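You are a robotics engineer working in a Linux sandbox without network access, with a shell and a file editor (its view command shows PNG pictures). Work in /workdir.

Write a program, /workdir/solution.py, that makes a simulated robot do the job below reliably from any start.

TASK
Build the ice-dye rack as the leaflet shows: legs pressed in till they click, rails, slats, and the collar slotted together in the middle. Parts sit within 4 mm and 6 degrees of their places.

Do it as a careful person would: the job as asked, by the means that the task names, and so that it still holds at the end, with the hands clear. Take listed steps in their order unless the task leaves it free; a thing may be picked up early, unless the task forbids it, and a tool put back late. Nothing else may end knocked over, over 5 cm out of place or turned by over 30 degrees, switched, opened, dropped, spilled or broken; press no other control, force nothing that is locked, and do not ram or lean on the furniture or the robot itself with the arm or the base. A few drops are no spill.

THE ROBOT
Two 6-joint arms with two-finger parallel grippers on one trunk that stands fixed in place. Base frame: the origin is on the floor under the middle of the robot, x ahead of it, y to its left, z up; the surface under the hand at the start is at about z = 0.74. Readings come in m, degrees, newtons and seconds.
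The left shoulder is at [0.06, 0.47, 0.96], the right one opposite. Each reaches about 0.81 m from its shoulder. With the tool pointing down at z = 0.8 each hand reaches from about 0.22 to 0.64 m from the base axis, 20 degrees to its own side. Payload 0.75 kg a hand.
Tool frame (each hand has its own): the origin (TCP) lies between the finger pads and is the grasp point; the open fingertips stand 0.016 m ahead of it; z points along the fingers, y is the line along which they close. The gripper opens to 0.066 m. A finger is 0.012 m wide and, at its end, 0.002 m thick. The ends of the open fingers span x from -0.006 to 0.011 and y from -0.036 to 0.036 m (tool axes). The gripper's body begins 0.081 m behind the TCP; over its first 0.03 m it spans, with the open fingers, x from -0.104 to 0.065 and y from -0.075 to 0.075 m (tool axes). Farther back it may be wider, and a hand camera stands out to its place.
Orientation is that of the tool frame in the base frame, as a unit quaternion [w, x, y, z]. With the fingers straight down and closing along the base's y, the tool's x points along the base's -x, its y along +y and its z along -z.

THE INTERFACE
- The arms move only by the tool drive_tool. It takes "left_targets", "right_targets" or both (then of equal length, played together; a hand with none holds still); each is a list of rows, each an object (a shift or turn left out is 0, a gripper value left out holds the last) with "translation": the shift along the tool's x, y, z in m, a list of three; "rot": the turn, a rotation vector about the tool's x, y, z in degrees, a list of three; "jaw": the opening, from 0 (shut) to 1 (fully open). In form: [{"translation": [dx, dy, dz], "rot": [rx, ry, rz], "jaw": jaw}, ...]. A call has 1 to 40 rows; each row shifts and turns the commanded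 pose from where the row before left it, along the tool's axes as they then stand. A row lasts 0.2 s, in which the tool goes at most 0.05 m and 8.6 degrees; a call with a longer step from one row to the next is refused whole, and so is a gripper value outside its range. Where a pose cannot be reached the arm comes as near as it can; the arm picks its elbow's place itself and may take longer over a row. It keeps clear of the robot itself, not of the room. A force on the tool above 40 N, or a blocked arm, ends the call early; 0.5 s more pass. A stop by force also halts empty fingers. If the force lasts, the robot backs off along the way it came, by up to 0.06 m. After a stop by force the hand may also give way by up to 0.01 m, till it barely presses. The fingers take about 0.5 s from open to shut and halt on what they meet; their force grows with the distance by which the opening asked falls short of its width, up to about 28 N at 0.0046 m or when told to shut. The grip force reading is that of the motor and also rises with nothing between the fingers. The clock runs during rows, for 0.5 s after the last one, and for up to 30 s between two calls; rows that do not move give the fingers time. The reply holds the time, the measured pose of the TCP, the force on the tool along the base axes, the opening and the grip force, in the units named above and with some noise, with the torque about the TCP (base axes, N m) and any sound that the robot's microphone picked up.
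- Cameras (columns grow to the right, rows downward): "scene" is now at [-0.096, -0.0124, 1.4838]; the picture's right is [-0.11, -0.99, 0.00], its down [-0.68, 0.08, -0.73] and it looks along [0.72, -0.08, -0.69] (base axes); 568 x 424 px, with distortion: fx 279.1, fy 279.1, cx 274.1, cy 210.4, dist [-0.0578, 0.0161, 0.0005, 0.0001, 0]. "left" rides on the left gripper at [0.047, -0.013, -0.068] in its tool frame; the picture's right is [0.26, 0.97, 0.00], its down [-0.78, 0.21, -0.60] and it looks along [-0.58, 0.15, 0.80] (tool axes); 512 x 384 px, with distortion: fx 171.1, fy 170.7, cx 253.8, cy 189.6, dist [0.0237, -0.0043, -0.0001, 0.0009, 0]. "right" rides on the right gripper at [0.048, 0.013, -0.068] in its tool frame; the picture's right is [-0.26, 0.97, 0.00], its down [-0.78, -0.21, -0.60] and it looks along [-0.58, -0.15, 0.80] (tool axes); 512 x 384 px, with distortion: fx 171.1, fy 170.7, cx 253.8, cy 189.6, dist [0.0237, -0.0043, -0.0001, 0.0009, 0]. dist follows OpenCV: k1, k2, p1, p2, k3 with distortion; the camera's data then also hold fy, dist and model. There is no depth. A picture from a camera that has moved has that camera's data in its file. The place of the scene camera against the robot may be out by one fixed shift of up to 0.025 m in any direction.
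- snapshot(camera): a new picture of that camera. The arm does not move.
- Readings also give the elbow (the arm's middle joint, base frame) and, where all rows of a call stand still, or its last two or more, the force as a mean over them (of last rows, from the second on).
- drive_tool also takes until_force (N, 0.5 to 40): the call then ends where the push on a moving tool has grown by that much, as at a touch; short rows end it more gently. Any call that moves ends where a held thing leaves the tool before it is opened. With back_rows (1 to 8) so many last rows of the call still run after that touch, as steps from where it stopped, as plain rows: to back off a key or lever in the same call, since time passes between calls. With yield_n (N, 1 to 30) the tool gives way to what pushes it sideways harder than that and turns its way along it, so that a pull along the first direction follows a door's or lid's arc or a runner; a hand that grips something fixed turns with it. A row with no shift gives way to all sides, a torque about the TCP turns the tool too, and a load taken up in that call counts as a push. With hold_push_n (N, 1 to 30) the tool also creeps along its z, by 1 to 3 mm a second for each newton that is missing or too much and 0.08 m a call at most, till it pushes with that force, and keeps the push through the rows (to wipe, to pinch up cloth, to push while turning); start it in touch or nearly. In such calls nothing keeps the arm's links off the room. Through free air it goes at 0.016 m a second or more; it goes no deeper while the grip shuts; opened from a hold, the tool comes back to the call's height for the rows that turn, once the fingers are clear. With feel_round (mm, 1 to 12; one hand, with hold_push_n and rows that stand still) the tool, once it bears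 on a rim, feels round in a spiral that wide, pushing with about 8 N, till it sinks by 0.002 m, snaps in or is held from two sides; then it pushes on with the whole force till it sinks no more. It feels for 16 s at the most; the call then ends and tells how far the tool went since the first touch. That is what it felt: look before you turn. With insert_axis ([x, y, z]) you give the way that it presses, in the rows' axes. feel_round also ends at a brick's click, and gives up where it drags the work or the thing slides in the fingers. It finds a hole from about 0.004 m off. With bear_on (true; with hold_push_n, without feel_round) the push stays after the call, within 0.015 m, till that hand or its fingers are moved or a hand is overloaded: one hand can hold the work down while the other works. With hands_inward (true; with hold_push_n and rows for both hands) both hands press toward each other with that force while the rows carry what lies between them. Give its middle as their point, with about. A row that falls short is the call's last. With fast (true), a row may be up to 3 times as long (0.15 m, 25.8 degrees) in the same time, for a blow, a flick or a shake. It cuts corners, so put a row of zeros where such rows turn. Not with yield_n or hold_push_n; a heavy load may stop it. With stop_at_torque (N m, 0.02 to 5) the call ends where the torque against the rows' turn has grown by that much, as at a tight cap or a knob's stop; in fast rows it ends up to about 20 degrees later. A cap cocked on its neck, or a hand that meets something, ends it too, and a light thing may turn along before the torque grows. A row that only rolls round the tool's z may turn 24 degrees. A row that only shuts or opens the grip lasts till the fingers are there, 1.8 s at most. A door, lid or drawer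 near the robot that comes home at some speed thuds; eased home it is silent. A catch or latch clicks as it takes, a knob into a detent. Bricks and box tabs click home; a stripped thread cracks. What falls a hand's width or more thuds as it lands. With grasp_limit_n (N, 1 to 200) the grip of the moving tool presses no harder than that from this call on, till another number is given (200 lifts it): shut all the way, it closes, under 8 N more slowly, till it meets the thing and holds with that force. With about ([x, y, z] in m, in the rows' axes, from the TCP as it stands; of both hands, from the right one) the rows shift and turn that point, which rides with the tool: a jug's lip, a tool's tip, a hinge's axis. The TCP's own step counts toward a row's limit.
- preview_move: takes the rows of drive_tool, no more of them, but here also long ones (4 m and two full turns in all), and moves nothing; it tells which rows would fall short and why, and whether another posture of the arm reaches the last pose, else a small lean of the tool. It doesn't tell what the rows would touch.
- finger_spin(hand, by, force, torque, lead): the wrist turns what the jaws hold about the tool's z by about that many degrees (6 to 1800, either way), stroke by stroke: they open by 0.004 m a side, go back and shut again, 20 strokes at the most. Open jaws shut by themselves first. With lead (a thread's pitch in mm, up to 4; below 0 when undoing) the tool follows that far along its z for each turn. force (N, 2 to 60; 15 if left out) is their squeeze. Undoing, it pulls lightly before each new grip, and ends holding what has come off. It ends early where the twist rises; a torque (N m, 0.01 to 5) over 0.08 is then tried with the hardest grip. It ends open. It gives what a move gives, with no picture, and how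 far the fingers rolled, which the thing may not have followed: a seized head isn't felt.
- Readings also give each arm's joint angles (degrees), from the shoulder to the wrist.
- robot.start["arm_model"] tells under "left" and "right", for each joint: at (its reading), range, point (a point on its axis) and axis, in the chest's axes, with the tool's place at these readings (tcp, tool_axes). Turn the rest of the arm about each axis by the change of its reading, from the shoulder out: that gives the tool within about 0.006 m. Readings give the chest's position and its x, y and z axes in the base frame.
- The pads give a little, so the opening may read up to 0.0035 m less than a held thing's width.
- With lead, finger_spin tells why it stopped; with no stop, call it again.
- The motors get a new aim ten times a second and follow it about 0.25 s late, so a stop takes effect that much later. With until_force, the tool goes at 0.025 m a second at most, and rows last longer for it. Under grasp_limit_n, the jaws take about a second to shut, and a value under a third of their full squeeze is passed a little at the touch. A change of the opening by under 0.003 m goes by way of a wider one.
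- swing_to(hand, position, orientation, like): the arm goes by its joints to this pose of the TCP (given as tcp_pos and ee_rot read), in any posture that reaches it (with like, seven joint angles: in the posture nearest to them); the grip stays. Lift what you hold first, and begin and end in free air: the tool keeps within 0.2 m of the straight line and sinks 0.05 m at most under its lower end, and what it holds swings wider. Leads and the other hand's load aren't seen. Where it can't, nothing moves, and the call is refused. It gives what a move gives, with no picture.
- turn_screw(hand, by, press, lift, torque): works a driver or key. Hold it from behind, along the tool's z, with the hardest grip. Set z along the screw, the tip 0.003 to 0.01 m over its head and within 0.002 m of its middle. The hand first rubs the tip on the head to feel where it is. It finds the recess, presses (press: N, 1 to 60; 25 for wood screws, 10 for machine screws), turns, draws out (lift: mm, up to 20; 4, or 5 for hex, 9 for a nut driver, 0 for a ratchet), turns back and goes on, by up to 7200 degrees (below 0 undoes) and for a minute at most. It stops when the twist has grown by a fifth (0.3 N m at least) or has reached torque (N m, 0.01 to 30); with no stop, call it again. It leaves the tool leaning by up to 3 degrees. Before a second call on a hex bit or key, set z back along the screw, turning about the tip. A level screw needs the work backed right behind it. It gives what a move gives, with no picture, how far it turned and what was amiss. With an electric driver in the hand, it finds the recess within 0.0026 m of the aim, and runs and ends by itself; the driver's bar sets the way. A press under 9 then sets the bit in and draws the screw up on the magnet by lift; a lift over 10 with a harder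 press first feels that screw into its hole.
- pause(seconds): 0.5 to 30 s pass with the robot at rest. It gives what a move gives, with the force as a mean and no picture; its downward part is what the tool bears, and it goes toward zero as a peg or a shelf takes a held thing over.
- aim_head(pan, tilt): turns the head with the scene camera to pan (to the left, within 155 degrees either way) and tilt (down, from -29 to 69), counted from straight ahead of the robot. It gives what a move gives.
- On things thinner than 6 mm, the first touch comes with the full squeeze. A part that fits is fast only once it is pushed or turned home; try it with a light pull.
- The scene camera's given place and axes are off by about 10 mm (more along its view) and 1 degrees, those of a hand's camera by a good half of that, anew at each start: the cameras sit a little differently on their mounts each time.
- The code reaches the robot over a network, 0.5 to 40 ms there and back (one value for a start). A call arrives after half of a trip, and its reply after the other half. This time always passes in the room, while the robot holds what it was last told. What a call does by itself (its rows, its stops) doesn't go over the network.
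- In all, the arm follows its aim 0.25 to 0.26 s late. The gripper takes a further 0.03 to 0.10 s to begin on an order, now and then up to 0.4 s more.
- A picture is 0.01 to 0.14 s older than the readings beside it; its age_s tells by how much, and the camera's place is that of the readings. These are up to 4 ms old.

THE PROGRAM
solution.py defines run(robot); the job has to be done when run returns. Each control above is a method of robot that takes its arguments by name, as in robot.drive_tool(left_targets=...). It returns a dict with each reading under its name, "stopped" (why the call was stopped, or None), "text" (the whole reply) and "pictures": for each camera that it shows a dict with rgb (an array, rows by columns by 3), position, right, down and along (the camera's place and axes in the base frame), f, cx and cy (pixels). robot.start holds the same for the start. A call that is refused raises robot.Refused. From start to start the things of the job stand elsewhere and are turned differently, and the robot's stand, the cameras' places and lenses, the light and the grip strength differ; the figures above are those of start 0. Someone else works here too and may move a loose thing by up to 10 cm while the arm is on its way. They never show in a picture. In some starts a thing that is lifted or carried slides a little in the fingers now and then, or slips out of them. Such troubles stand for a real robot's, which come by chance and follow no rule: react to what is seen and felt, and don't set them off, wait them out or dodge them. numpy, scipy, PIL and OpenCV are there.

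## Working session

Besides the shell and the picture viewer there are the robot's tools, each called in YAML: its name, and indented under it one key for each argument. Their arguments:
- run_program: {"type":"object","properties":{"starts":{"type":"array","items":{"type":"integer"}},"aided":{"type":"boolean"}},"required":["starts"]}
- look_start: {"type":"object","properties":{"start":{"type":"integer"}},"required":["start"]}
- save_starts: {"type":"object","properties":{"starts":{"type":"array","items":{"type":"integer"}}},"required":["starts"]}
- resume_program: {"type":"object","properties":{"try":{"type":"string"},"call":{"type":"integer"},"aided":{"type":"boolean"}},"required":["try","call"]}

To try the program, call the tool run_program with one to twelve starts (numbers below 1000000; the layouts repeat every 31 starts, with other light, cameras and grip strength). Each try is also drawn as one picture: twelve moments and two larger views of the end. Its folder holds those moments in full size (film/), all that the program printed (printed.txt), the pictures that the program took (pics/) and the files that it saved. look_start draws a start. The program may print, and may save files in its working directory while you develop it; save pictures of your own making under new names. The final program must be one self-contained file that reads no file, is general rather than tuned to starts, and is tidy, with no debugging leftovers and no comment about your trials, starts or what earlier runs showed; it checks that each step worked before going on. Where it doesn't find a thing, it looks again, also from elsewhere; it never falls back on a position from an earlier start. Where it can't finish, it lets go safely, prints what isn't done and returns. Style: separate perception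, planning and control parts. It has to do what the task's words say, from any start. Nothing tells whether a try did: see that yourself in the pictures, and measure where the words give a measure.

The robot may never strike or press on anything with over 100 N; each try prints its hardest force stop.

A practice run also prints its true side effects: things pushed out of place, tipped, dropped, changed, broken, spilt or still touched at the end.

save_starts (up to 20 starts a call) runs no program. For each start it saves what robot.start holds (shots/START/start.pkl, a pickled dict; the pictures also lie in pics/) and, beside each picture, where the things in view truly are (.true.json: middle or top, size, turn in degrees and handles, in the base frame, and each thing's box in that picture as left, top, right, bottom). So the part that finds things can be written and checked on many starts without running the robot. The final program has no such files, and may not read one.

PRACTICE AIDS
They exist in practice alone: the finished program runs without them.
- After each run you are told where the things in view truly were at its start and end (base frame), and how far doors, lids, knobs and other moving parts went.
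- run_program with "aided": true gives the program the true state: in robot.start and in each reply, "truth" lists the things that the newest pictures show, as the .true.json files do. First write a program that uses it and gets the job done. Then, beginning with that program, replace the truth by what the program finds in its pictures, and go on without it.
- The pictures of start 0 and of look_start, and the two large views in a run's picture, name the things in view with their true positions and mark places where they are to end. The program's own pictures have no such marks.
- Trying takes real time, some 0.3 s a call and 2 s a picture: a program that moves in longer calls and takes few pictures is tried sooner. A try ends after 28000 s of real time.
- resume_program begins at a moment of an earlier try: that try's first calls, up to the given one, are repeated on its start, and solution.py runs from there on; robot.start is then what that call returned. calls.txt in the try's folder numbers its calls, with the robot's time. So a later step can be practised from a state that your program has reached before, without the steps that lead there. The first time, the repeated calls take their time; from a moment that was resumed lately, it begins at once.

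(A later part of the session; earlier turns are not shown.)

```bash
cd /workdir; cat src/d_view.py src/e_belief.py
```

```text
# ======================================================================================
# Perception, part 1: one picture
# ======================================================================================
GAMMA = 2.2


def ramp(value, low, high):
    return np.clip((value - low) / (high - low), 0, 1)


def sample(image, uv):
    """Bilinear look-up of an image at pixel positions of any leading shape."""
    flat = np.asarray(uv, np.float32).reshape(-1, 2)
    rows = -(-max(len(flat), 1) // 1024)
    grid = np.zeros((rows * 1024, 2), np.float32)
    grid[:len(flat)] = flat
    values = cv2.remap(image, grid.reshape(rows, 1024, 2), None, cv2.INTER_LINEAR, borderMode=cv2.BORDER_REPLICATE)
    return values.reshape((-1,) + image.shape[2:])[:len(flat)].reshape(np.shape(uv)[:-1] + image.shape[2:])


class Picture:
    """A camera picture with its lens, and maps of how well each pixel matches the parts' colours."""

    def __init__(self, data):
        self.rgb = np.asarray(data['rgb'], np.float32)
        self.height, self.width = self.rgb.shape[:2]
        self.focal = np.array([data['f'], data.get('fy', data['f'])])
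        self.centre = np.array([data['cx'], data['cy']])
        self.dist = np.array(data.get('dist', np.zeros(5)), float)
        self.given = camera_pose(data)
        self.smooth = cv2.GaussianBlur(self.rgb, (0, 0), 0.6)
        self.light = cv2.GaussianBlur((self.rgb / 255) ** GAMMA, (0, 0), 0.6)
        self.maps, self.slopes = self._colour_maps(), {}

    def _colour_maps(self):
        logs = np.log(self.smooth + 10)
        coarse = logs[::4, ::4].reshape(-1, 3)
        tint = coarse - coarse[:, 1:2]
        plain = (coarse[:, 1] > math.log(70)) & (coarse.max(1) < math.log(255)) & (np.abs(tint).max(1) < 0.6)
        plain &= (tint[:, 0] > -0.1) & (tint[:, 2] < 0.1)
        if plain.sum() > 200:
            warmth = tint[:, 0] - tint[:, 2]
            logs = logs - np.median(tint[plain & (warmth <= np.percentile(warmth[plain], 45))], 0).astype(np.float32)
        r, g, b = np.moveaxis(logs, 2, 0)
        self.level = np.ascontiguousarray((r + g + b) / 3)
        tinted = np.maximum(np.maximum(r, g), b) - np.minimum(np.minimum(r, g), b)
        self.neutral = ramp(tinted, 0.42, 0.2)
        return {'green': ramp(g - np.maximum(r, b), 0.08, 0.3) * ramp(b - r, 0.42, 0.25),
                'blue': ramp(b - np.maximum(r, g), 0.1, 0.4),
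                'orange': ramp(r - g, 0.2, 0.45) * ramp(r - b, 0.4, 0.7),
                'grey': ramp(tinted, 0.24, 0.1)}

    def project(self, points):
        """Pixels of points given in the camera's frame."""
        xy = points[..., :2] / np.maximum(points[..., 2:], 1e-3)
        x, y = xy[..., 0], xy[..., 1]
        r2 = np.minimum(x * x + y * y, 4.0)
        k1, k2, p1, p2, k3 = self.dist
        radial = 1 + r2 * (k1 + r2 * (k2 + r2 * k3))
        bent = np.stack([x * radial + 2 * p1 * x * y + p2 * (r2 + 2 * x * x),
                         y * radial + 2 * p2 * x * y + p1 * (r2 + 2 * y * y)], -1)
        return bent * self.focal + self.centre

    def rays(self, uv):
        """Directions in the camera's frame, with z = 1, through pixels."""
        points = np.concatenate([(uv - self.centre) / self.focal, np.ones(np.shape(uv)[:-1] + (1,))], -1)
        for _ in range(5):
            points[..., :2] += (uv - self.project(points)) / self.focal
        return points

    def inside(self, uv, margin=4):
        return ((uv[..., 0] > margin) & (uv[..., 0] < self.width - 1 - margin)
                & (uv[..., 1] > margin) & (uv[..., 1] < self.height - 1 - margin))

    def paint(self, mask, points):
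        """Fills the outline of a convex solid whose corners are given in the camera's frame."""
        ahead = points[:, 2] > 0.005
        if ahead.any():
            front, back = points[ahead][:, None], points[~ahead][None]
            cuts = front + (back - front) * (front[..., 2:] - 0.005) / (front[..., 2:] - back[..., 2:])
            uv = self.project(np.vstack([points[ahead], cuts.reshape(-1, 3)]))
            cv2.fillConvexPoly(mask, cv2.convexHull(np.round(uv.clip(-8000, 8000) * 4).astype(np.int32)), 1, cv2.LINE_8, 2)

    def slope(self, colour, blur):
        """A saturated gradient field that points into things of that colour (or toward the brighter side)."""
        key = (colour if colour in self.maps else 'level', blur)
        if key not in self.slopes:
            soft = cv2.GaussianBlur(self.maps.get(colour, self.level), (0, 0), blur)
            field = np.dstack([cv2.Sobel(soft, cv2.CV_32F, *order, scale=1 / 8) for order in ((1, 0), (0, 1))])
            knee = (0.12 if colour in self.maps else 0.07) / math.hypot(blur, 0.9)
            self.slopes[key] = field / (np.linalg.norm(field, axis=2, keepdims=True) + np.float32(knee))
        return self.slopes[key]


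class Edges:
    """The edge samples of one shape as a picture should show them."""

    def __init__(self, picture, shape, T, blockers=(), cover=None, spacing=1.5):
        """T is the shape's pose in the camera's frame; blockers are (shape, pose) pairs; cover masks the fingers."""
        self.picture, self.shape = picture, shape
        eye = inv(T)[:3, 3]
        table = shape.outline(eye)
        points = apply(T, table[:, :3])
        uv = picture.project(points)
        step = picture.project(points + table[:, 3:6] @ T[:3, :3].T) - uv
        length = np.linalg.norm(step, axis=1)
        normal = unit(step)[:, ::-1] * (1, -1)

        def across(vectors):
            return ((picture.project(points + 0.1 * vectors @ T[:3, :3].T) - uv) * normal).sum(1) * 10

        normal *= np.where(across(table[:, 6:9] * MM) > 0, -1, 1)[:, None]
        rim, near, far = table[:, 9] > 0, np.abs(across(table[:, 11:14])), np.abs(across(table[:, 14:17]))
        keep = (points[:, 2] > 0.02) & (rim | (np.minimum(near, far) > 2.5))
        ticks = np.floor(np.cumsum(np.where(keep, np.minimum(length, spacing), 0)) / spacing + 0.5)
        keep &= np.diff(ticks, prepend=0) > 0
        keep[keep] = ~shape.hides(eye, table[keep, :3])
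        self.possible = int((keep & rim).sum())
        keep &= picture.inside(uv)
        if cover is not None:
            keep[keep] = ~cover[uv[keep, 1].astype(int), uv[keep, 0].astype(int)]
        for other, placed in blockers:
            if keep.any():
                back = inv(placed)
                keep[keep] = ~other.hides(back[:3, 3], apply(back, points[keep]))
        self.local, self.uv, self.normal, self.rim = table[keep, :3], uv[keep], normal[keep], rim[keep]
        self.weight = table[keep, 10] * np.maximum(length[keep], spacing) / 1.5
        self.count = len(self.uv)

    def subset(self, rows):
        part = copy.copy(self)
        for name in ('local', 'uv', 'normal', 'rim', 'weight'):
            setattr(part, name, getattr(self, name)[rows])
        part.count = len(part.uv)
        return part

    def search(self, reach):
        """For each sample, the offset along its normal to the best edge within reach pixels, and its quality."""
        picture, colour = self.picture, self.shape.colour
        steps = np.arange(-2 * reach - 5, 2 * reach + 6) * 0.5
        line = self.uv[:, None] + self.normal[:, None] * steps[:, None]
        side = self.normal[:, None, ::-1] * (0.8, -0.8)
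        profile = (sample(picture.smooth, line - side) + sample(picture.smooth, line + side)) / 2
        change = profile[:, 2:] - profile[:, :-2]
        strength = np.linalg.norm(change, axis=2)[:, 3:-3]
        left, here, right = strength[:, :-2], strength[:, 1:-1], strength[:, 2:]
        noise = 2.0 + 0.02 * profile[:, 5:-5].mean(2)
        quality = here ** 2 / (here ** 2 + noise ** 2 * 2) * (here >= left) * (here > right)
        rim = self.rim[:, None]
        if colour in picture.maps:
            member = sample(picture.maps[colour], line)
            a, b = np.maximum(member[:, 1:-9], member[:, :-10]), member[:, 10:]
            quality *= np.where(rim, a * (1 - 0.7 * b), 0.6 * a * b)
        elif colour == 'dark':
            contrast = np.log((profile[:, :-10].mean(2) + 10) / (profile[:, 10:].mean(2) + 10))
            quality *= np.where(rim, ramp(contrast, -0.05, -0.4), 0.3 * ramp(np.abs(contrast), 0.5, 0.3))
        else:
            quality *= (change.sum(2)[:, 4:-4] < 0) * sample(picture.neutral, line)[:, 3:-7]
        offsets = steps[5:-5]
        best = (quality * np.exp(-0.5 * (offsets / (0.8 * reach)) ** 2)).argmax(1)
        rows = np.arange(self.count)
        return self.pinpoint(offsets[best]), quality[rows, best]

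    def pinpoint(self, offsets):
        """Refines edge offsets in linear light, where blur doesn't favour the brighter side."""
        steps = np.arange(-5, 6) * 0.5
        line = self.uv[:, None] + self.normal[:, None] * (offsets[:, None] + steps)[..., None]
        side = self.normal[:, None, ::-1] * (0.8, -0.8)
        profile = sample(self.picture.light, line - side) + sample(self.picture.light, line + side)
        change = profile[:, 2:] - profile[:, :-2]
        rise = (change * unit(change[:, 3:6].sum(1))[:, None]).sum(2)
        peak = rise[:, 2:-2].argmax(1) + 2
        rows = np.arange(self.count)
        l, c, r = rise[rows, peak - 2], rise[rows, peak], rise[rows, peak + 2]
        return offsets + steps[peak + 1] + (0.5 * (l - r) / np.minimum(l - 2 * c + r, -1e-6)).clip(-0.5, 0.5)

    def gradient(self, points):
        """How each sample's offset along its normal changes with its position in the camera's frame."""
        pull = self.normal * self.picture.focal / points[:, 2:]
        return np.c_[pull, -(pull * points[:, :2]).sum(1) / points[:, 2]]

    def agreement(self, uv, blur):
        """Per sample, how well the picture shows its edge at the pixels uv (any number of trials)."""
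        along = -(sample(self.picture.slope(self.shape.colour, blur), uv) * self.normal.astype(np.float32)).sum(-1)
        return np.where(self.rim, -along if self.shape.colour == 'dark' else along, 0) * self.picture.inside(uv, 1)


def square_root(covariance):
    values, vectors = np.linalg.eigh(covariance)
    return vectors * np.sqrt(values.clip(0, None))


def image_motion(picture, camera, points, pivot):
    """Pixel motion (N, 2, 6) of points (camera frame) per nudge about pivot, given in the camera's parent frame."""
    depth = points[:, 2]
    rows = np.zeros((len(points), 2, 3))
    rows[:, 0, 0], rows[:, 1, 1] = picture.focal[0] / depth, picture.focal[1] / depth
    rows[:, :, 2] = -picture.focal * points[:, :2] / depth[:, None] ** 2
    rows = rows @ camera[:3, :3].T
    return np.concatenate([rows, cross((apply(camera, points) - pivot)[:, None], rows)], 2)


def best_overlay(edge_sets, motions, root, rng, trials=1500):
    """The likeliest displacement (a draw from root @ normal) that lays the silhouettes onto the picture's edges."""
    total = sum(e.rim.sum() for e in edge_sets)
    picks = [np.flatnonzero(e.rim)[::max(1, round(min(total / 260, e.rim.sum() / 25)))] for e in edge_sets]
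    modes = [m[p] @ root for m, p in zip(motions, picks)]
    stacked = np.concatenate(modes).reshape(-1, root.shape[1])
    if len(stacked) < 16:
        return np.zeros(len(root))
    _, size, basis = np.linalg.svd(stacked / math.sqrt(len(stacked) / 2), full_matrices=False)
    if size[0] < 0.8:
        return np.zeros(len(root))
    modes = [(m @ basis.T).astype(np.float32) for m in modes]
    parts = [e.subset(p) for e, p in zip(edge_sets, picks)]
    worth = sum(e.weight.clip(0, 1).sum() for e in parts)
    draws = rng.normal(size=(int(trials * min(1, size[0] * size[1] / 30 + 0.15)), len(size))) * 1.3
    draws[:, 3:] *= 0.3
    draws[0] = 0
    for blur, spread in ((3.0, 2.0), (2.0, 1.2), (1.2, 0.6), (1.0, 0.3), (0.8, 0)):
        score = -0.004 * (draws ** 2).sum(1)
        for e, m in zip(parts, modes):
            uv = e.uv.astype(np.float32) + (draws.astype(np.float32) @ m.reshape(-1, len(size)).T).reshape(len(draws), -1, 2)
            score += e.agreement(uv, blur) @ e.weight.clip(0, 1) / worth
        best = draws[np.argsort(-score)[:int(4 + 10 * spread)]]
        noise = rng.normal(size=(300 // len(best), len(best), len(size))) * np.minimum(spread / (size + 1e-9), 0.6)
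        noise[0] = 0
        draws = (best + noise).reshape(-1, len(size))
    return root @ basis.T @ best[0]


# ======================================================================================
# Perception, part 2: one Kalman filter over the cameras, the arms and the parts
# ======================================================================================
class Part:
    """A thing on the table. Its pose is kept relative to its parent: None (the room), a hand, or the pan.

    A lost part didn't show where it was expected; it stays an obstacle there until it is found or forgotten.
    """

    def __init__(self, kind, rows):
        self.kind, self.shape, self.rows = kind, SHAPES[kind], rows
        self.parent = self.local = None
        self.lost = True
        self.sightings = 0
        self.seat = None


class Belief:
    """The estimated errors of the scene camera and both arms, the parts' poses, and their joint covariance."""

    def __init__(self, start):
        self.arms = {hand: Arm(start, hand) for hand in HANDS}
        self.rows = {'scene': slice(0, 6), 'left': slice(6, 36), 'right': slice(36, 66)}
        self.errors = np.zeros(66)
        kinds = [kind for kind, count in COUNTS.items() for _ in range(count + SPARES.get(kind, 0))]
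        self.parts = [Part(kind, slice(66 + 6 * i, 72 + 6 * i)) for i, kind in enumerate(kinds)]
        self.board, self.pan = self.parts[:2]
        doubt = np.r_[np.full(3, 15 * MM), np.full(3, 1.0 * DEG), Arm.DOUBT, Arm.DOUBT, np.zeros(6 * len(kinds))]
        self.P = np.diag(doubt ** 2)
        self.q, self.gap, self.seen_at = {}, {}, {}
        self.read(start)

    def read(self, reading):
        for hand in HANDS:
            self.q[hand] = self.arms[hand].inverse(read_pose(reading, hand))
            self.gap[hand] = max(0.0, reading[hand + '_finger_gap'])
        self._cache = {}

    def error(self, hand):
        return self.errors[self.rows[hand]]

    def pose(self, thing):
        return self.locate(thing)[0]

    def locate(self, thing):
        """The pose of a hand or a part, and the Jacobian from the filter's state to its nudge."""
        if thing not in self._cache:
            T, J = np.eye(4), np.zeros((6, len(self.P)))
            if thing in HANDS:
                T, J[:, self.rows[thing]] = self.arms[thing].true_pose(self.q[thing], self.error(thing))
            elif thing is not None:
                T, J = self._child(thing.parent, thing.local, thing.rows)
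            self._cache[thing] = T, J
        return self._cache[thing]

    def _child(self, parent, local, rows):
        base, J = self.locate(parent)
        T = base @ local
        J = lever(T[:3, 3] - base[:3, 3]) @ J
        J[:, rows] += both(base[:3, :3])
        return T, J

    def camera(self, name, given):
        if name == 'scene':
            return self._child(None, nudged(given, self.errors[self.rows[name]]), self.rows[name])
        end = self.rows[name].stop
        return self._child(name, nudged(self.arms[name].mount, self.error(name)[Arm.MOUNT]), slice(end - 6, end))

    def relative(self, located, origin):
        """The pose of one located thing and the Jacobian of its nudge as seen from another."""
        (T, J), (base, J_base) = located, origin
        return T, J - lever(T[:3, 3] - base[:3, 3]) @ J_base

    def doubt(self, thing, origin):
        """The covariance of thing's pose relative to origin, in the room's axes."""
        J = self.relative(self.locate(thing), self.locate(origin))[1]
        return J @ self.P @ J.T

    def loosen(self, part, covariance):
        """Adds doubt, given in the room's axes, to a part's pose."""
        turn = both(self.pose(part.parent)[:3, :3])
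        self.P[part.rows, part.rows] += turn.T @ covariance @ turn

    def wander(self, part):
        """How far a part may have been jogged, or have slid in the fingers."""
        T = self.pose(part)
        if part.parent in HANDS:
            tool = self.pose(part.parent)
            arm = lever(T[:3, 3] - tool[:3, 3])
            return arm @ spread(np.array([5, 0.5, 5]), np.array([1.5, 7, 1.5]), tool[:3, :3]) @ arm.T
        if part is self.pan:
            return spread(np.array([8, 8, 0.1]), np.array([0.02, 0.02, 3]))
        if part.kind == 'leg':
            return spread(6, np.array([5, 5, 0.1]), T[:3, :3])
        return spread(np.array([8, 5, 4]), 4, T[:3, :3])

    def age(self, hand):
        """The arm's local error is only as well known as the posture is near that of the last picture."""
        keep = math.exp(-norm(self.q[hand] - self.seen_at.get(hand, self.q[hand])) / (30 * DEG))
        self.seen_at[hand] = self.q[hand]
        rows = np.arange(len(self.P))[self.rows[hand]][Arm.SLACK]
        self.errors[rows] *= keep
        self.P[rows] *= keep
        self.P[:, rows] *= keep
        self.P[rows, rows] += (1 - keep ** 2 + 0.04) * Arm.DOUBT[Arm.SLACK] ** 2
        self._cache = {}

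    def put(self, part, T, covariance, parent=None):
        """Starts a part afresh at a pose in its parent's frame."""
        part.parent, part.local = parent, T
        self.P[part.rows] = self.P[:, part.rows] = 0
        self.P[part.rows, part.rows] = covariance
        self._cache = {}

    def forget(self, part):
        self.put(part, None, np.zeros((6, 6)))
        part.lost, part.seat = True, None

    def attach(self, part, parent):
        """From now on the part rides with parent."""
        origin = self.locate(parent)
        T, J = self.relative(self.locate(part), origin)
        F = np.eye(len(self.P))
        F[part.rows] = both(origin[0][:3, :3]).T @ J
        self.P = F @ self.P @ F.T
        part.parent, part.local = parent, inv(origin[0]) @ T
        self._cache = {}

    def shift(self, part, T):
        """Moves a part's estimate to T and leaves its covariance."""
        part.local = inv(self.pose(part.parent)) @ T
        self._cache = {}

    def fuse(self, predict, measured, information, pull=np.zeros(6)):
        """Iterated update by a measured pose. predict() gives the expected pose and its Jacobian."""
        total = np.zeros(len(self.P))
        for _ in range(3):
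            expected, H = predict()
            cross_covariance = self.P @ H.T
            gain = cross_covariance @ np.linalg.inv(np.eye(6) + information @ H @ cross_covariance)
            step = gain @ (information @ (difference(measured, expected) + H @ total) + pull) - total
            total += step
            self._correct(step)
            if np.abs(step).max() < 0.003:
                break
        self.P -= gain @ information @ cross_covariance.T
        self.P = (self.P + self.P.T) / 2

    def _correct(self, step):
        self.errors += step[:len(self.errors)]
        for part in self.parts:
            if part.local is not None:
                part.local = nudged(part.local, step[part.rows])
        self._cache = {}

    def pin(self, thing, origin, T, information):
        """Fuses the knowledge that thing lies at T in origin's frame; information is in origin's axes."""
        def predict():
            base = self.locate(origin)
            placed, J = self.relative(self.locate(thing), base)
            return inv(base[0]) @ placed, both(base[0][:3, :3]).T @ J

        self.fuse(predict, T, information)

    def of_kind(self, kind):
        return [part for part in self.parts if part.kind == kind]

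    def loose(self, kind=None):
        """The parts that lie about, neither seated nor held."""
        return [part for part in self.parts[2:] if kind in (None, part.kind)
                and not part.lost and part.seat is None and part.parent not in HANDS]

    def things(self):
        """The pan and every part that may be in the way of a hand."""
        return [part for part in self.parts[1:] if part.local is not None and part.parent not in HANDS]
```

```bash
cd /workdir; cat src/f_sight.py
```

```text
# ======================================================================================
# Perception, part 3: matching the models to a picture, and finding parts afresh
# ======================================================================================
QUARTER_X, QUARTER_Y = rot(EX * math.pi / 2), rot(EY * math.pi / 2)
RESTING = {
    'leg': [np.eye(3), QUARTER_Y, QUARTER_Y.T],
    'slat': [np.eye(3)],
    'rail': [np.eye(3), QUARTER_X, QUARTER_X.T, QUARTER_X @ QUARTER_X],
    'long wall': [np.eye(3), QUARTER_X, QUARTER_X.T, QUARTER_X @ QUARTER_X],
    'short wall': [np.eye(3), QUARTER_X, QUARTER_X.T, QUARTER_X @ QUARTER_X],
    'pan': [np.eye(3)],
    'board': [np.eye(3)]}
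PASS_MARK = {'green': 0.6, 'blue': 0.62, 'orange': 0.62, 'white': 0.55, 'dark': 0.58, 'plain': 0.5, 'grey': 0.4}
FIND_MARK = {'green': (0.7, 0.5), 'blue': (0.7, 0.5), 'orange': (0.68, 0.5), 'white': (0.88, 0.88), 'dark': (0.7, 0.65),
             'plain': (0.58, 0.4), 'grey': (0.45, 0.3)}


class Match:
    """A shape fitted to a picture's edges, starting from the pose T with covariance S."""

    def __init__(self, view, shape, T, S, blockers=(), covered=True):
        self.view, self.shape, self.covered = view, shape, covered
        self.blockers = view.in_front(shape, T, blockers)
        self.pose, self.score, self.good, self.passable = T, 0.0, False, False
        edges = self._edges(T)
        self.seen, self.size = edges.rim.sum() / max(edges.possible, 1), edges.weight.clip(0, 1)[edges.rim].sum()
        if self.size < 12:
            return
        root, total = square_root(S), np.zeros(6)
        motion = image_motion(view.picture, view.camera, apply(view.inward @ T, edges.local), T[:3, 3])
        blur = math.sqrt(np.mean((np.einsum('ni,nij->nj', edges.normal, motion) @ root) ** 2) * 6)
        if blur > 1.6:
            total = best_overlay([edges], [motion], root, view.rng)
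            edges = None
        for reach in (4, 3, 2, 2):
            self.pose = nudged(T, total)
            edges = edges or self._edges(self.pose)
            if edges.count < 10:
                return
            step, moved = self._refine(edges, reach if blur > 0.8 else 2, root, total)
            total, self.edges, edges = total + step, edges, None
            if moved < 0.35:
                break
        self.pose = nudged(T, total)
        self.surprise = norm(np.linalg.lstsq(root, total, rcond=1e-4)[0])
        self.good = self.score > PASS_MARK[shape.colour] and self.balance > 0.3
        self.passable = self.good or (self.score > 0.75 * PASS_MARK[shape.colour] and self.balance > 0.2 and self.surprise < 3.5)

    def _edges(self, T):
        return Edges(self.view.picture, self.shape, self.view.inward @ T, self.blockers,
                     self.view.cover if self.covered else None)

    def _refine(self, edges, reach, root, total):
        """Robust least squares for a nudge and a swelling of the outline; returns the nudge and its size in pixels."""
        offsets, quality = edges.search(reach)
        arms = edges.local @ self.pose[:3, :3].T
        pull = edges.gradient(apply(self.view.inward @ self.pose, edges.local)) @ self.view.camera[:3, :3].T
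        J = np.c_[pull, cross(arms, pull), edges.rim]
        prior = np.zeros((7, 7))
        prior[:6, :6], prior[6, 6] = root @ root.T, 0.2 ** 2
        start, step = np.r_[total, 0], np.zeros(7)
        trust = edges.weight * quality / 0.5 ** 2 / max(1.0, edges.weight.sum() / 150)
        for width in (reach * 0.8, reach * 0.5, 0.8, 0.6):
            weight = trust / (1 + ((offsets - J @ step) / width) ** 2) ** 2
            information = J.T @ (J * weight[:, None])
            step = np.linalg.solve(np.eye(7) + prior @ information, prior @ (J.T @ (weight * offsets)) - start)
        rest = offsets - J @ step
        gradient = J.T @ (weight * rest) + information[:, 6] * step[6]
        share = information[:6, 6] / (information[6, 6] + 1 / prior[6, 6])
        self.information = information[:6, :6] - np.outer(share, information[6, :6])
        self.pull = gradient[:6] - share * gradient[6]
        hits = (np.abs(rest) < 0.9) * ramp(quality, 0.1, 0.35)
        worth = edges.weight.clip(0, 1) * np.where(edges.rim, 1, 0.3)
        self.score = float(hits @ worth / (worth.sum() + 3))
        ways = edges.normal[edges.rim] * np.sqrt(worth[edges.rim])[:, None]
        met, every = ways.T @ (ways * hits[edges.rim, None]) + 2 * np.eye(2), ways.T @ ways + 2 * np.eye(2)
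        self.balance = float(np.linalg.eigvals(np.linalg.solve(every, met)).real.min())
        return step[:6], float(np.abs(J[:, :6] @ step[:6]).max())


class View:
    """One picture, taken by the camera called name, at work on the belief."""

    def __init__(self, belief, name, data):
        self.belief, self.name, self.picture = belief, name, Picture(data)
        self.rng = np.random.default_rng(int(self.picture.rgb[::40, ::40].sum()))
        self.matches = {}
        self._aim()
        if name in HANDS:
            belief.age(name)
            self._fit_fingers()
        self._mask_robot()

    def _located(self):
        return self.belief.camera(self.name, self.picture.given)

    def _aim(self):
        self.camera = self._located()[0]
        self.inward = inv(self.camera)

    def _expect(self, thing):
        T, J = self.belief.relative(self.belief.locate(thing), self._located())
        return T, J @ self.belief.P @ J.T

    def _fuse(self, thing, T, information, pull, floor):
        """Takes in a measured pose of thing; floor is the covariance that no picture gets below."""
        turn = both(self.camera[:3, :3]).T
        soften = np.linalg.inv(np.eye(6) + information @ floor)

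        def predict():
            camera = self._located()
            placed, J = self.belief.relative(self.belief.locate(thing), camera)
            return inv(camera[0]) @ placed, both(camera[0][:3, :3]).T @ J

        self.belief.fuse(predict, self.inward @ T, turn @ soften @ information @ turn.T, turn @ soften @ pull)
        self._aim()

    def _accept(self, thing, match):
        reach = norm(match.pose[:3, 3] - self.camera[:3, 3])
        floor = spread(2.0, 0.3) if match.shape.colour == 'grey' else spread(0.12 + 0.8 * reach, 0.1)
        self._fuse(thing, match.pose, match.information, match.pull, floor)

    def _fit_fingers(self):
        """The open fingers' outline tells how the camera sits on the hand."""
        self._aim()
        T, S = self._expect(self.name)
        if self.belief.gap[self.name] > 0.025 and np.trace(S[:3, :3]) > (0.25 * MM) ** 2:
            for _ in range(3):
                match = Match(self, make_fingers(round(self.belief.gap[self.name] / MM, 1)), T, S, covered=False)
                if match.good and match.score > 0.7:
                    return self._accept(self.name, match)

    def _mask_robot(self):
        """cover masks what the robot may hide; busy adds the other hand's fingers, which hide things only behind them."""
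        belief, picture = self.belief, self.picture
        cover, busy = np.zeros((2, picture.height, picture.width), np.uint8)
        cube = np.array(list(itertools.product((-1, 1), repeat=3)))
        self.hands = []
        for hand in HANDS:
            tool, gap = belief.pose(hand), round(belief.gap[hand] / MM)
            if hand == self.name:
                for hull in make_fingers(gap).hulls:
                    picture.paint(cover, apply(self.inward @ tool, hull))
                continue
            self.hands.append((make_gripper(gap), tool))
            blur = min(0.02, 1.5 * math.sqrt(np.trace(self._expect(hand)[1][:3, :3]) / 3))
            for hull in make_gripper(gap).hulls:
                picture.paint(busy, apply(self.inward, (apply(tool, hull)[:, None] + cube * blur).reshape(-1, 3)))
            joints = belief.arms[hand].chain(belief.q[hand] + belief.error(hand)[Arm.OFFSETS])[2]
            for a, b in ((joints[1] - EZ * 0.12, joints[1]), joints[1:3], joints[2:4]):
                picture.paint(cover, apply(self.inward, np.vstack([a + cube * (0.035 + blur), b + cube * (0.035 + blur)])))
        self.cover = cv2.dilate(cover, np.ones((7, 7), np.uint8)) > 0
        self.busy = self.cover | (busy > 0)

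    def in_front(self, shape, T, others):
        """Those of the others, in the camera's frame, that may hide a part of the shape at T."""
        eye, near = self.camera[:3, 3], []
        reach = norm(T[:3, 3] - eye)
        for other, placed in others:
            along = np.clip((placed[:3, 3] - eye) @ (T[:3, 3] - eye) / reach ** 2, 0, 1)
            if norm(eye + along * (T[:3, 3] - eye) - placed[:3, 3]) < other.radius + shape.radius:
                near.append((other, self.inward @ placed))
        return near

    def _blockers(self, part):
        belief = self.belief
        return self.hands + [(p.shape, belief.pose(p)) for p in belief.parts
                             if p is not part and p is not belief.board and not p.lost]

    def _near(self, part):
        point = apply(self.inward, self.belief.pose(part)[:3, 3])
        return self.name == 'scene' or (norm(point) < 0.32 + part.shape.radius and point[2] > -part.shape.radius)

    def align(self):
        """While a hand's camera is still far off, lays all known parts onto the picture together."""
        belief = self.belief
        parts = [p for p in belief.parts[1:] if not p.lost and p.parent not in HANDS and self._near(p)]
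        for _ in range(2):
            T, S = self._expect(belief.pan)
            sets = [(Edges(self.picture, p.shape, self.inward @ belief.pose(p), cover=self.busy), belief.pose(p)) for p in parts]
            sets = [(edges, placed) for edges, placed in sets if edges.rim.sum() > 12]
            if not sets:
                return
            motions = [image_motion(self.picture, self.camera, apply(self.inward @ placed, edges.local), T[:3, 3])
                       for edges, placed in sets]
            if np.median((np.concatenate(motions) @ square_root(S)).std(2)) * math.sqrt(6) < 4:
                return
            found = nudged(T, best_overlay([edges for edges, _ in sets], motions, square_root(S), self.rng, 5000))
            self._fuse(belief.pan, found, np.linalg.inv(0.12 * S + spread(1, 0.3)), np.zeros(6), np.zeros((6, 6)))

    def track(self, parts):
        """Refits known parts. One that should show but doesn't is looked for close by, and else counts as lost."""
        belief = self.belief
        for part in parts:
            if part.local is None or not self._near(part):
                continue
            T, S = self._expect(part)
            match = Match(self, part.shape, T, S, self._blockers(part))
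            if match.size < 12:
                continue
            fixed = part is belief.board
            if not fixed and (not match.good or match.surprise > 5.5):
                moved = belief.wander(part)
                wider = Match(self, part.shape, T, S + moved, self._blockers(part))
                if wider.good and wider.score > match.score + 0.12 * match.passable:
                    belief.loosen(part, moved)
                    match = wider
            self.matches[part] = match
            loose = part.parent is None and part.seat is None and len(RESTING[part.kind]) > 1
            if loose and self.name != 'scene' and match.seen > 0.6 and match.score < 0.82:
                other = self._other_posture(part, match)
                if other:
                    self._adopt(part, other)
                    continue
            close = self.name != 'scene' and norm(T[:3, 3] - self.camera[:3, 3]) < 0.2 + part.shape.radius
            if match.good or (match.passable and close and not part.lost):
                self._accept(part, match)
                part.lost = False
                part.sightings += int(match.seen > 0.4)
            elif match.seen > 0.45 and not fixed and part.parent not in HANDS and (close or match.score < 0.3):
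                part.lost = True

    def detect(self, kind):
        """Looks for the lost parts of a kind anywhere in the picture."""
        belief, tried = self.belief, []
        while any(part.lost for part in belief.of_kind(kind)):
            best, (evidence, free) = None, self._evidence(kind)
            for centre, yaw in self._seeds(kind, evidence, free, tried):
                tried.append(centre)
                matches = [self._try(kind, T) for T in self._postures(kind, centre, yaw)]
                best = max((m for m in matches if self._credible(m, evidence * free) and self._on_table(kind, m.pose[:3, 3])),
                           key=lambda m: m.rank, default=None)
                if best:
                    break
            if best is None:
                return
            lost = [part for part in belief.of_kind(kind) if part.lost]
            self._adopt(min(lost, key=lambda p: 0.15 if p.local is None else norm(belief.pose(p)[:3, 3] - best.pose[:3, 3])), best)

    def _adopt(self, part, match):
        """Starts a part afresh from a find; only its resting height and level count as known beforehand."""
        if part is self.belief.pan and part.local is not None and match.pose[:3, 0] @ part.local[:3, 0] < 0:
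            match.start, match.pose = (T @ flat_pose(0, 0, 0, math.pi) for T in (match.start, match.pose))
        upright_leg = part.kind == 'leg' and match.start[2, 2] > 0.9
        self.belief.put(part, match.start, match.doubt + spread(np.array([150, 150, 0]), EZ * 20 * (not upright_leg)))
        self._accept(part, match)
        part.lost, part.sightings, part.seat, self.matches[part] = False, 1, None, match

    def _other_posture(self, part, tracked):
        """A fresh fit of the part, resting on any side, if that is clearly better than the tracked fit."""
        T = self.belief.pose(part)
        long_axis = T[:3, 0] if part.kind != 'leg' else T[:3, 2] if abs(T[2, 2]) < 0.7 else T[:3, 3] - self.camera[:3, 3]
        postures = self._postures(part.kind, T[:3, 3], math.atan2(long_axis[1], long_axis[0]))
        matches = [self._try(part.kind, other, part) for other in postures]
        best = max((m for m in matches if m.good and m.seen > 0.6), key=lambda m: m.rank, default=None)
        if best and best.score > FIND_MARK[part.shape.colour][0] and best.rank > self._rank(tracked) + 0.04:
            return best

    def _rank(self, match):
        """A fit's score, with favour for upright postures that grows as the picture gets coarser."""
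        coarse = norm(match.pose[:3, 3] - self.camera[:3, 3]) / self.picture.focal[0] / MM
        return match.score + (0.02 + 0.04 * coarse) * (match.pose[2, 2] > 0.9) + 0.1 * math.log(min(match.size + 1, 60))

    def _try(self, kind, T, part=None):
        heading = rot(EZ * yaw_of(T))
        if kind in ('board', 'pan'):
            doubt = spread(np.array([10, 10, 0.3]), np.array([0.03, 0.03, 2.5]))
        elif kind == 'leg' and T[2, 2] > 0.9:
            doubt = spread(np.array([7, 7, 5]), np.array([0.7, 0.7, 0.1]))
        elif kind == 'leg':
            doubt = spread(np.array([4, 7, 8]), np.array([12, 5, 0.1]), T[:3, :3])
        else:
            doubt = spread(np.array([10, 7, 5]), np.array([4, 2.5, 4]), heading)
        J = lever(T[:3, 3] - self.camera[:3, 3]) @ self._located()[1]
        match = Match(self, SHAPES[kind], T, doubt + J @ self.belief.P @ J.T, self._blockers(part))
        match.start, match.doubt, match.rank = T, doubt, self._rank(match)
        return match

    def _credible(self, match, evidence):
        """Whether a new find is clear, has the right colour inside, and leaves room for what is known already."""
        score, balance = FIND_MARK[match.shape.colour]
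        if not match.good or match.seen < 0.6 or match.score < score or match.balance < balance:
            return False
        edges = match.edges
        inside = sample(evidence, (edges.uv - 1.4 * edges.normal)[edges.rim])
        return (match.shape.colour == 'plain' or inside.mean() > 0.55) and all(
            distance(match.shape, match.pose, p.shape, self.belief.pose(p)) > -3.5 * MM
            for p in self.belief.parts if not p.lost and p.shape is match.shape)

    def _on_table(self, kind, points):
        """Whether points lie where a part of that kind can be: on the table, and not behind the leaflet."""
        if self.belief.board.lost:
            return np.ones(np.shape(points)[:-1], bool)
        x, y, _ = np.moveaxis(apply(inv(self.belief.pose(self.belief.board)), points), -1, 0)
        if kind == 'pan':
            return (np.abs(x) < 0.12) & (np.abs(y) < 0.3)
        return (x > -0.205) & (x < np.where(np.abs(y) < 0.21, 0.205, 0.3)) & (y > -0.58) & (y < 0.53)

    def _postures(self, kind, centre, yaw):
        """The ways in which a part may rest where the line of sight through centre meets its support."""
        eye, belief = self.camera[:3, 3], self.belief
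        supports = [BOARD_TOP if kind in ('board', 'pan') else BOARD_TOP - 2 * MM]
        for part in belief.parts:
            if part.seat is not None and not part.lost and part.kind in ('rail', 'slat', 'long wall'):
                top = belief.pose(part)[2, 3] + part.shape.half[2]
                spot = eye + (centre - eye) * (top + 0.01 - eye[2]) / (centre[2] - eye[2])
                if norm(spot[:2] - belief.pose(belief.pan)[:2, 3]) < 0.15 and min(abs(top - z) for z in supports) > 0.01:
                    supports.append(top)
        for support, R in itertools.product(supports, RESTING[kind]):
            height = support + np.abs(R[2]) @ SHAPES[kind].half * (kind != 'board')
            yield pose(eye + (centre - eye) * (height - eye[2]) / (centre[2] - eye[2]), rot(EZ * yaw) @ R)

    def _evidence(self, kind):
        """For each pixel, how much it looks like a part of that kind, and whether it is still unaccounted for."""
        picture, belief, colour = self.picture, self.belief, SHAPES[kind].colour
        taken = self.busy.astype(np.uint8)
        size = 2 * round(picture.focal[0] * 0.016 / max(0.06, self.camera[2, 3] - BOARD_TOP)) + 3
        if colour in picture.maps:
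            evidence = picture.maps[colour]
        elif colour == 'plain':
            board = np.zeros_like(taken)
            if not belief.board.lost:
                picture.paint(board, apply(self.inward @ belief.pose(belief.board), belief.board.shape.hulls[0]))
            ground = picture.level[(board > 0) & (picture.neutral > 0.5)]
            evidence = ramp(picture.level - (np.median(ground) if len(ground) else 9), 0.02, 0.2) * picture.neutral
        elif colour == 'dark':
            hat = cv2.morphologyEx(picture.level, cv2.MORPH_BLACKHAT, np.ones((size, size), np.uint8))
            evidence = ramp(hat, 0.25, 0.6) * ramp(np.median(picture.level[~self.busy]) - picture.level, 0.55, 0.9)
            evidence *= 1 - np.maximum(picture.maps['blue'], picture.maps['green'])
        else:
            hat = cv2.morphologyEx(picture.level, cv2.MORPH_TOPHAT, np.ones((size, size), np.uint8))
            ground = cv2.medianBlur((picture.level * 45).clip(0, 255).astype(np.uint8), min(4 * size + 1, 99)) / 45
            evidence = ramp(np.minimum(hat, picture.level - ground), 0.04, 0.18) * picture.neutral
        for part in belief.parts:
            if not part.lost and (part.kind == kind or (part.kind, kind) == ('pan', 'slat')):
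                for hull in part.shape.hulls[:-1] if part is belief.pan else part.shape.hulls:
                    picture.paint(taken, apply(self.inward @ belief.pose(part), hull))
        return evidence.astype(np.float32), cv2.dilate(taken, np.ones((3, 3), np.uint8)) == 0

    def _seeds(self, kind, evidence, free, tried):
        """Places and headings at which a view from above shows a bar of the part's size, best first."""
        large = kind in ('board', 'pan')
        cell, level = (0.005 if large else 0.003), (BOARD_TOP if kind == 'board' else BOARD_TOP + 0.013)
        xs, ys = np.arange(0.15, 0.85, cell), np.arange(-0.75, 0.75, cell)
        grid = np.stack(np.broadcast_arrays(xs[None], ys[:, None], level), -1)
        points = apply(self.inward, grid)
        uv = self.picture.project(points)
        valid = self.picture.inside(uv) & (points[..., 2] > 0.03) & (sample(free.astype(np.float32), uv) > 0.5)
        if self.name != 'scene':
            valid &= np.linalg.norm(points, axis=2) < (0.6 if large else 0.42)
        top, valid = sample(evidence, uv) * valid, valid.astype(np.float32)
        best, heading = np.zeros(top.shape, np.float32), np.zeros(top.shape)
        for yaw in np.arange(-12, 13, 3) * DEG if kind == 'board' else np.arange(0, 180, 15 if kind == 'leg' else 5) * DEG:
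            inner, outer = bar_kernels(kind, round(yaw, 4), cell)
            means = [cv2.filter2D(top, -1, k, borderType=cv2.BORDER_CONSTANT) for k in (inner, outer)]
            if large:
                shown = [cv2.filter2D(valid, -1, k, borderType=cv2.BORDER_CONSTANT) for k in (inner, outer)]
                response = (means[0] / (shown[0] + 1e-3) - means[1] / (shown[1] + 1e-3)) * shown[0] * (np.minimum(*shown) > 0.4)
            else:
                response = means[0] - 0.7 * means[1]
            heading[response > best] = yaw
            best = np.maximum(best, response)
        best *= self._on_table(kind, grid)
        for centre in tried:
            best[np.linalg.norm(grid - centre, axis=2) < 0.012] = 0
        for _ in range(7):
            index = np.unravel_index(best.argmax(), best.shape)
            if best[index] < (0.03 if large else 0.16):
                return
            yield grid[index], heading[index]
            offset = (grid - grid[index]) @ rot(EZ * heading[index])
            best[(np.abs(offset[..., 0]) < 0.6 * SHAPES[kind].half.max()) & (np.abs(offset[..., 1]) < 0.016)] = 0


@functools.lru_cache(maxsize=None)
def bar_kernels(kind, yaw, cell):
    """Averaging kernels for the inside of a part seen from above and for a band around it."""
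    length, width, band = {'board': (170, 410, 20), 'pan': (135, 100, 15), 'leg': (26, 8, 10), 'slat': (90, 6, 10)}.get(
        kind, (SHAPES[kind].half[0] / MM, 12, 0))
    steps = np.arange(-1.0, 1.001, 1 / math.ceil(math.hypot(length + 20, width + 20) * MM / cell))
    x, y = np.meshgrid(*[steps * (len(steps) // 2) * cell / MM] * 2)
    along, across = np.abs(x * math.cos(yaw) + y * math.sin(yaw)), np.abs(y * math.cos(yaw) - x * math.sin(yaw))
    outside = np.maximum(along - length, across - width)
    inner = ramp(outside, 1.5, -1.5) * (outside > -max(20, 2 * band))
    outer = (outside > 3) & (along < length + max(band, 12) + 3) & (across < width + band + 3 * (band > 0))
    return [(k / k.sum()).astype(np.float32) for k in (inner, outer)]
```

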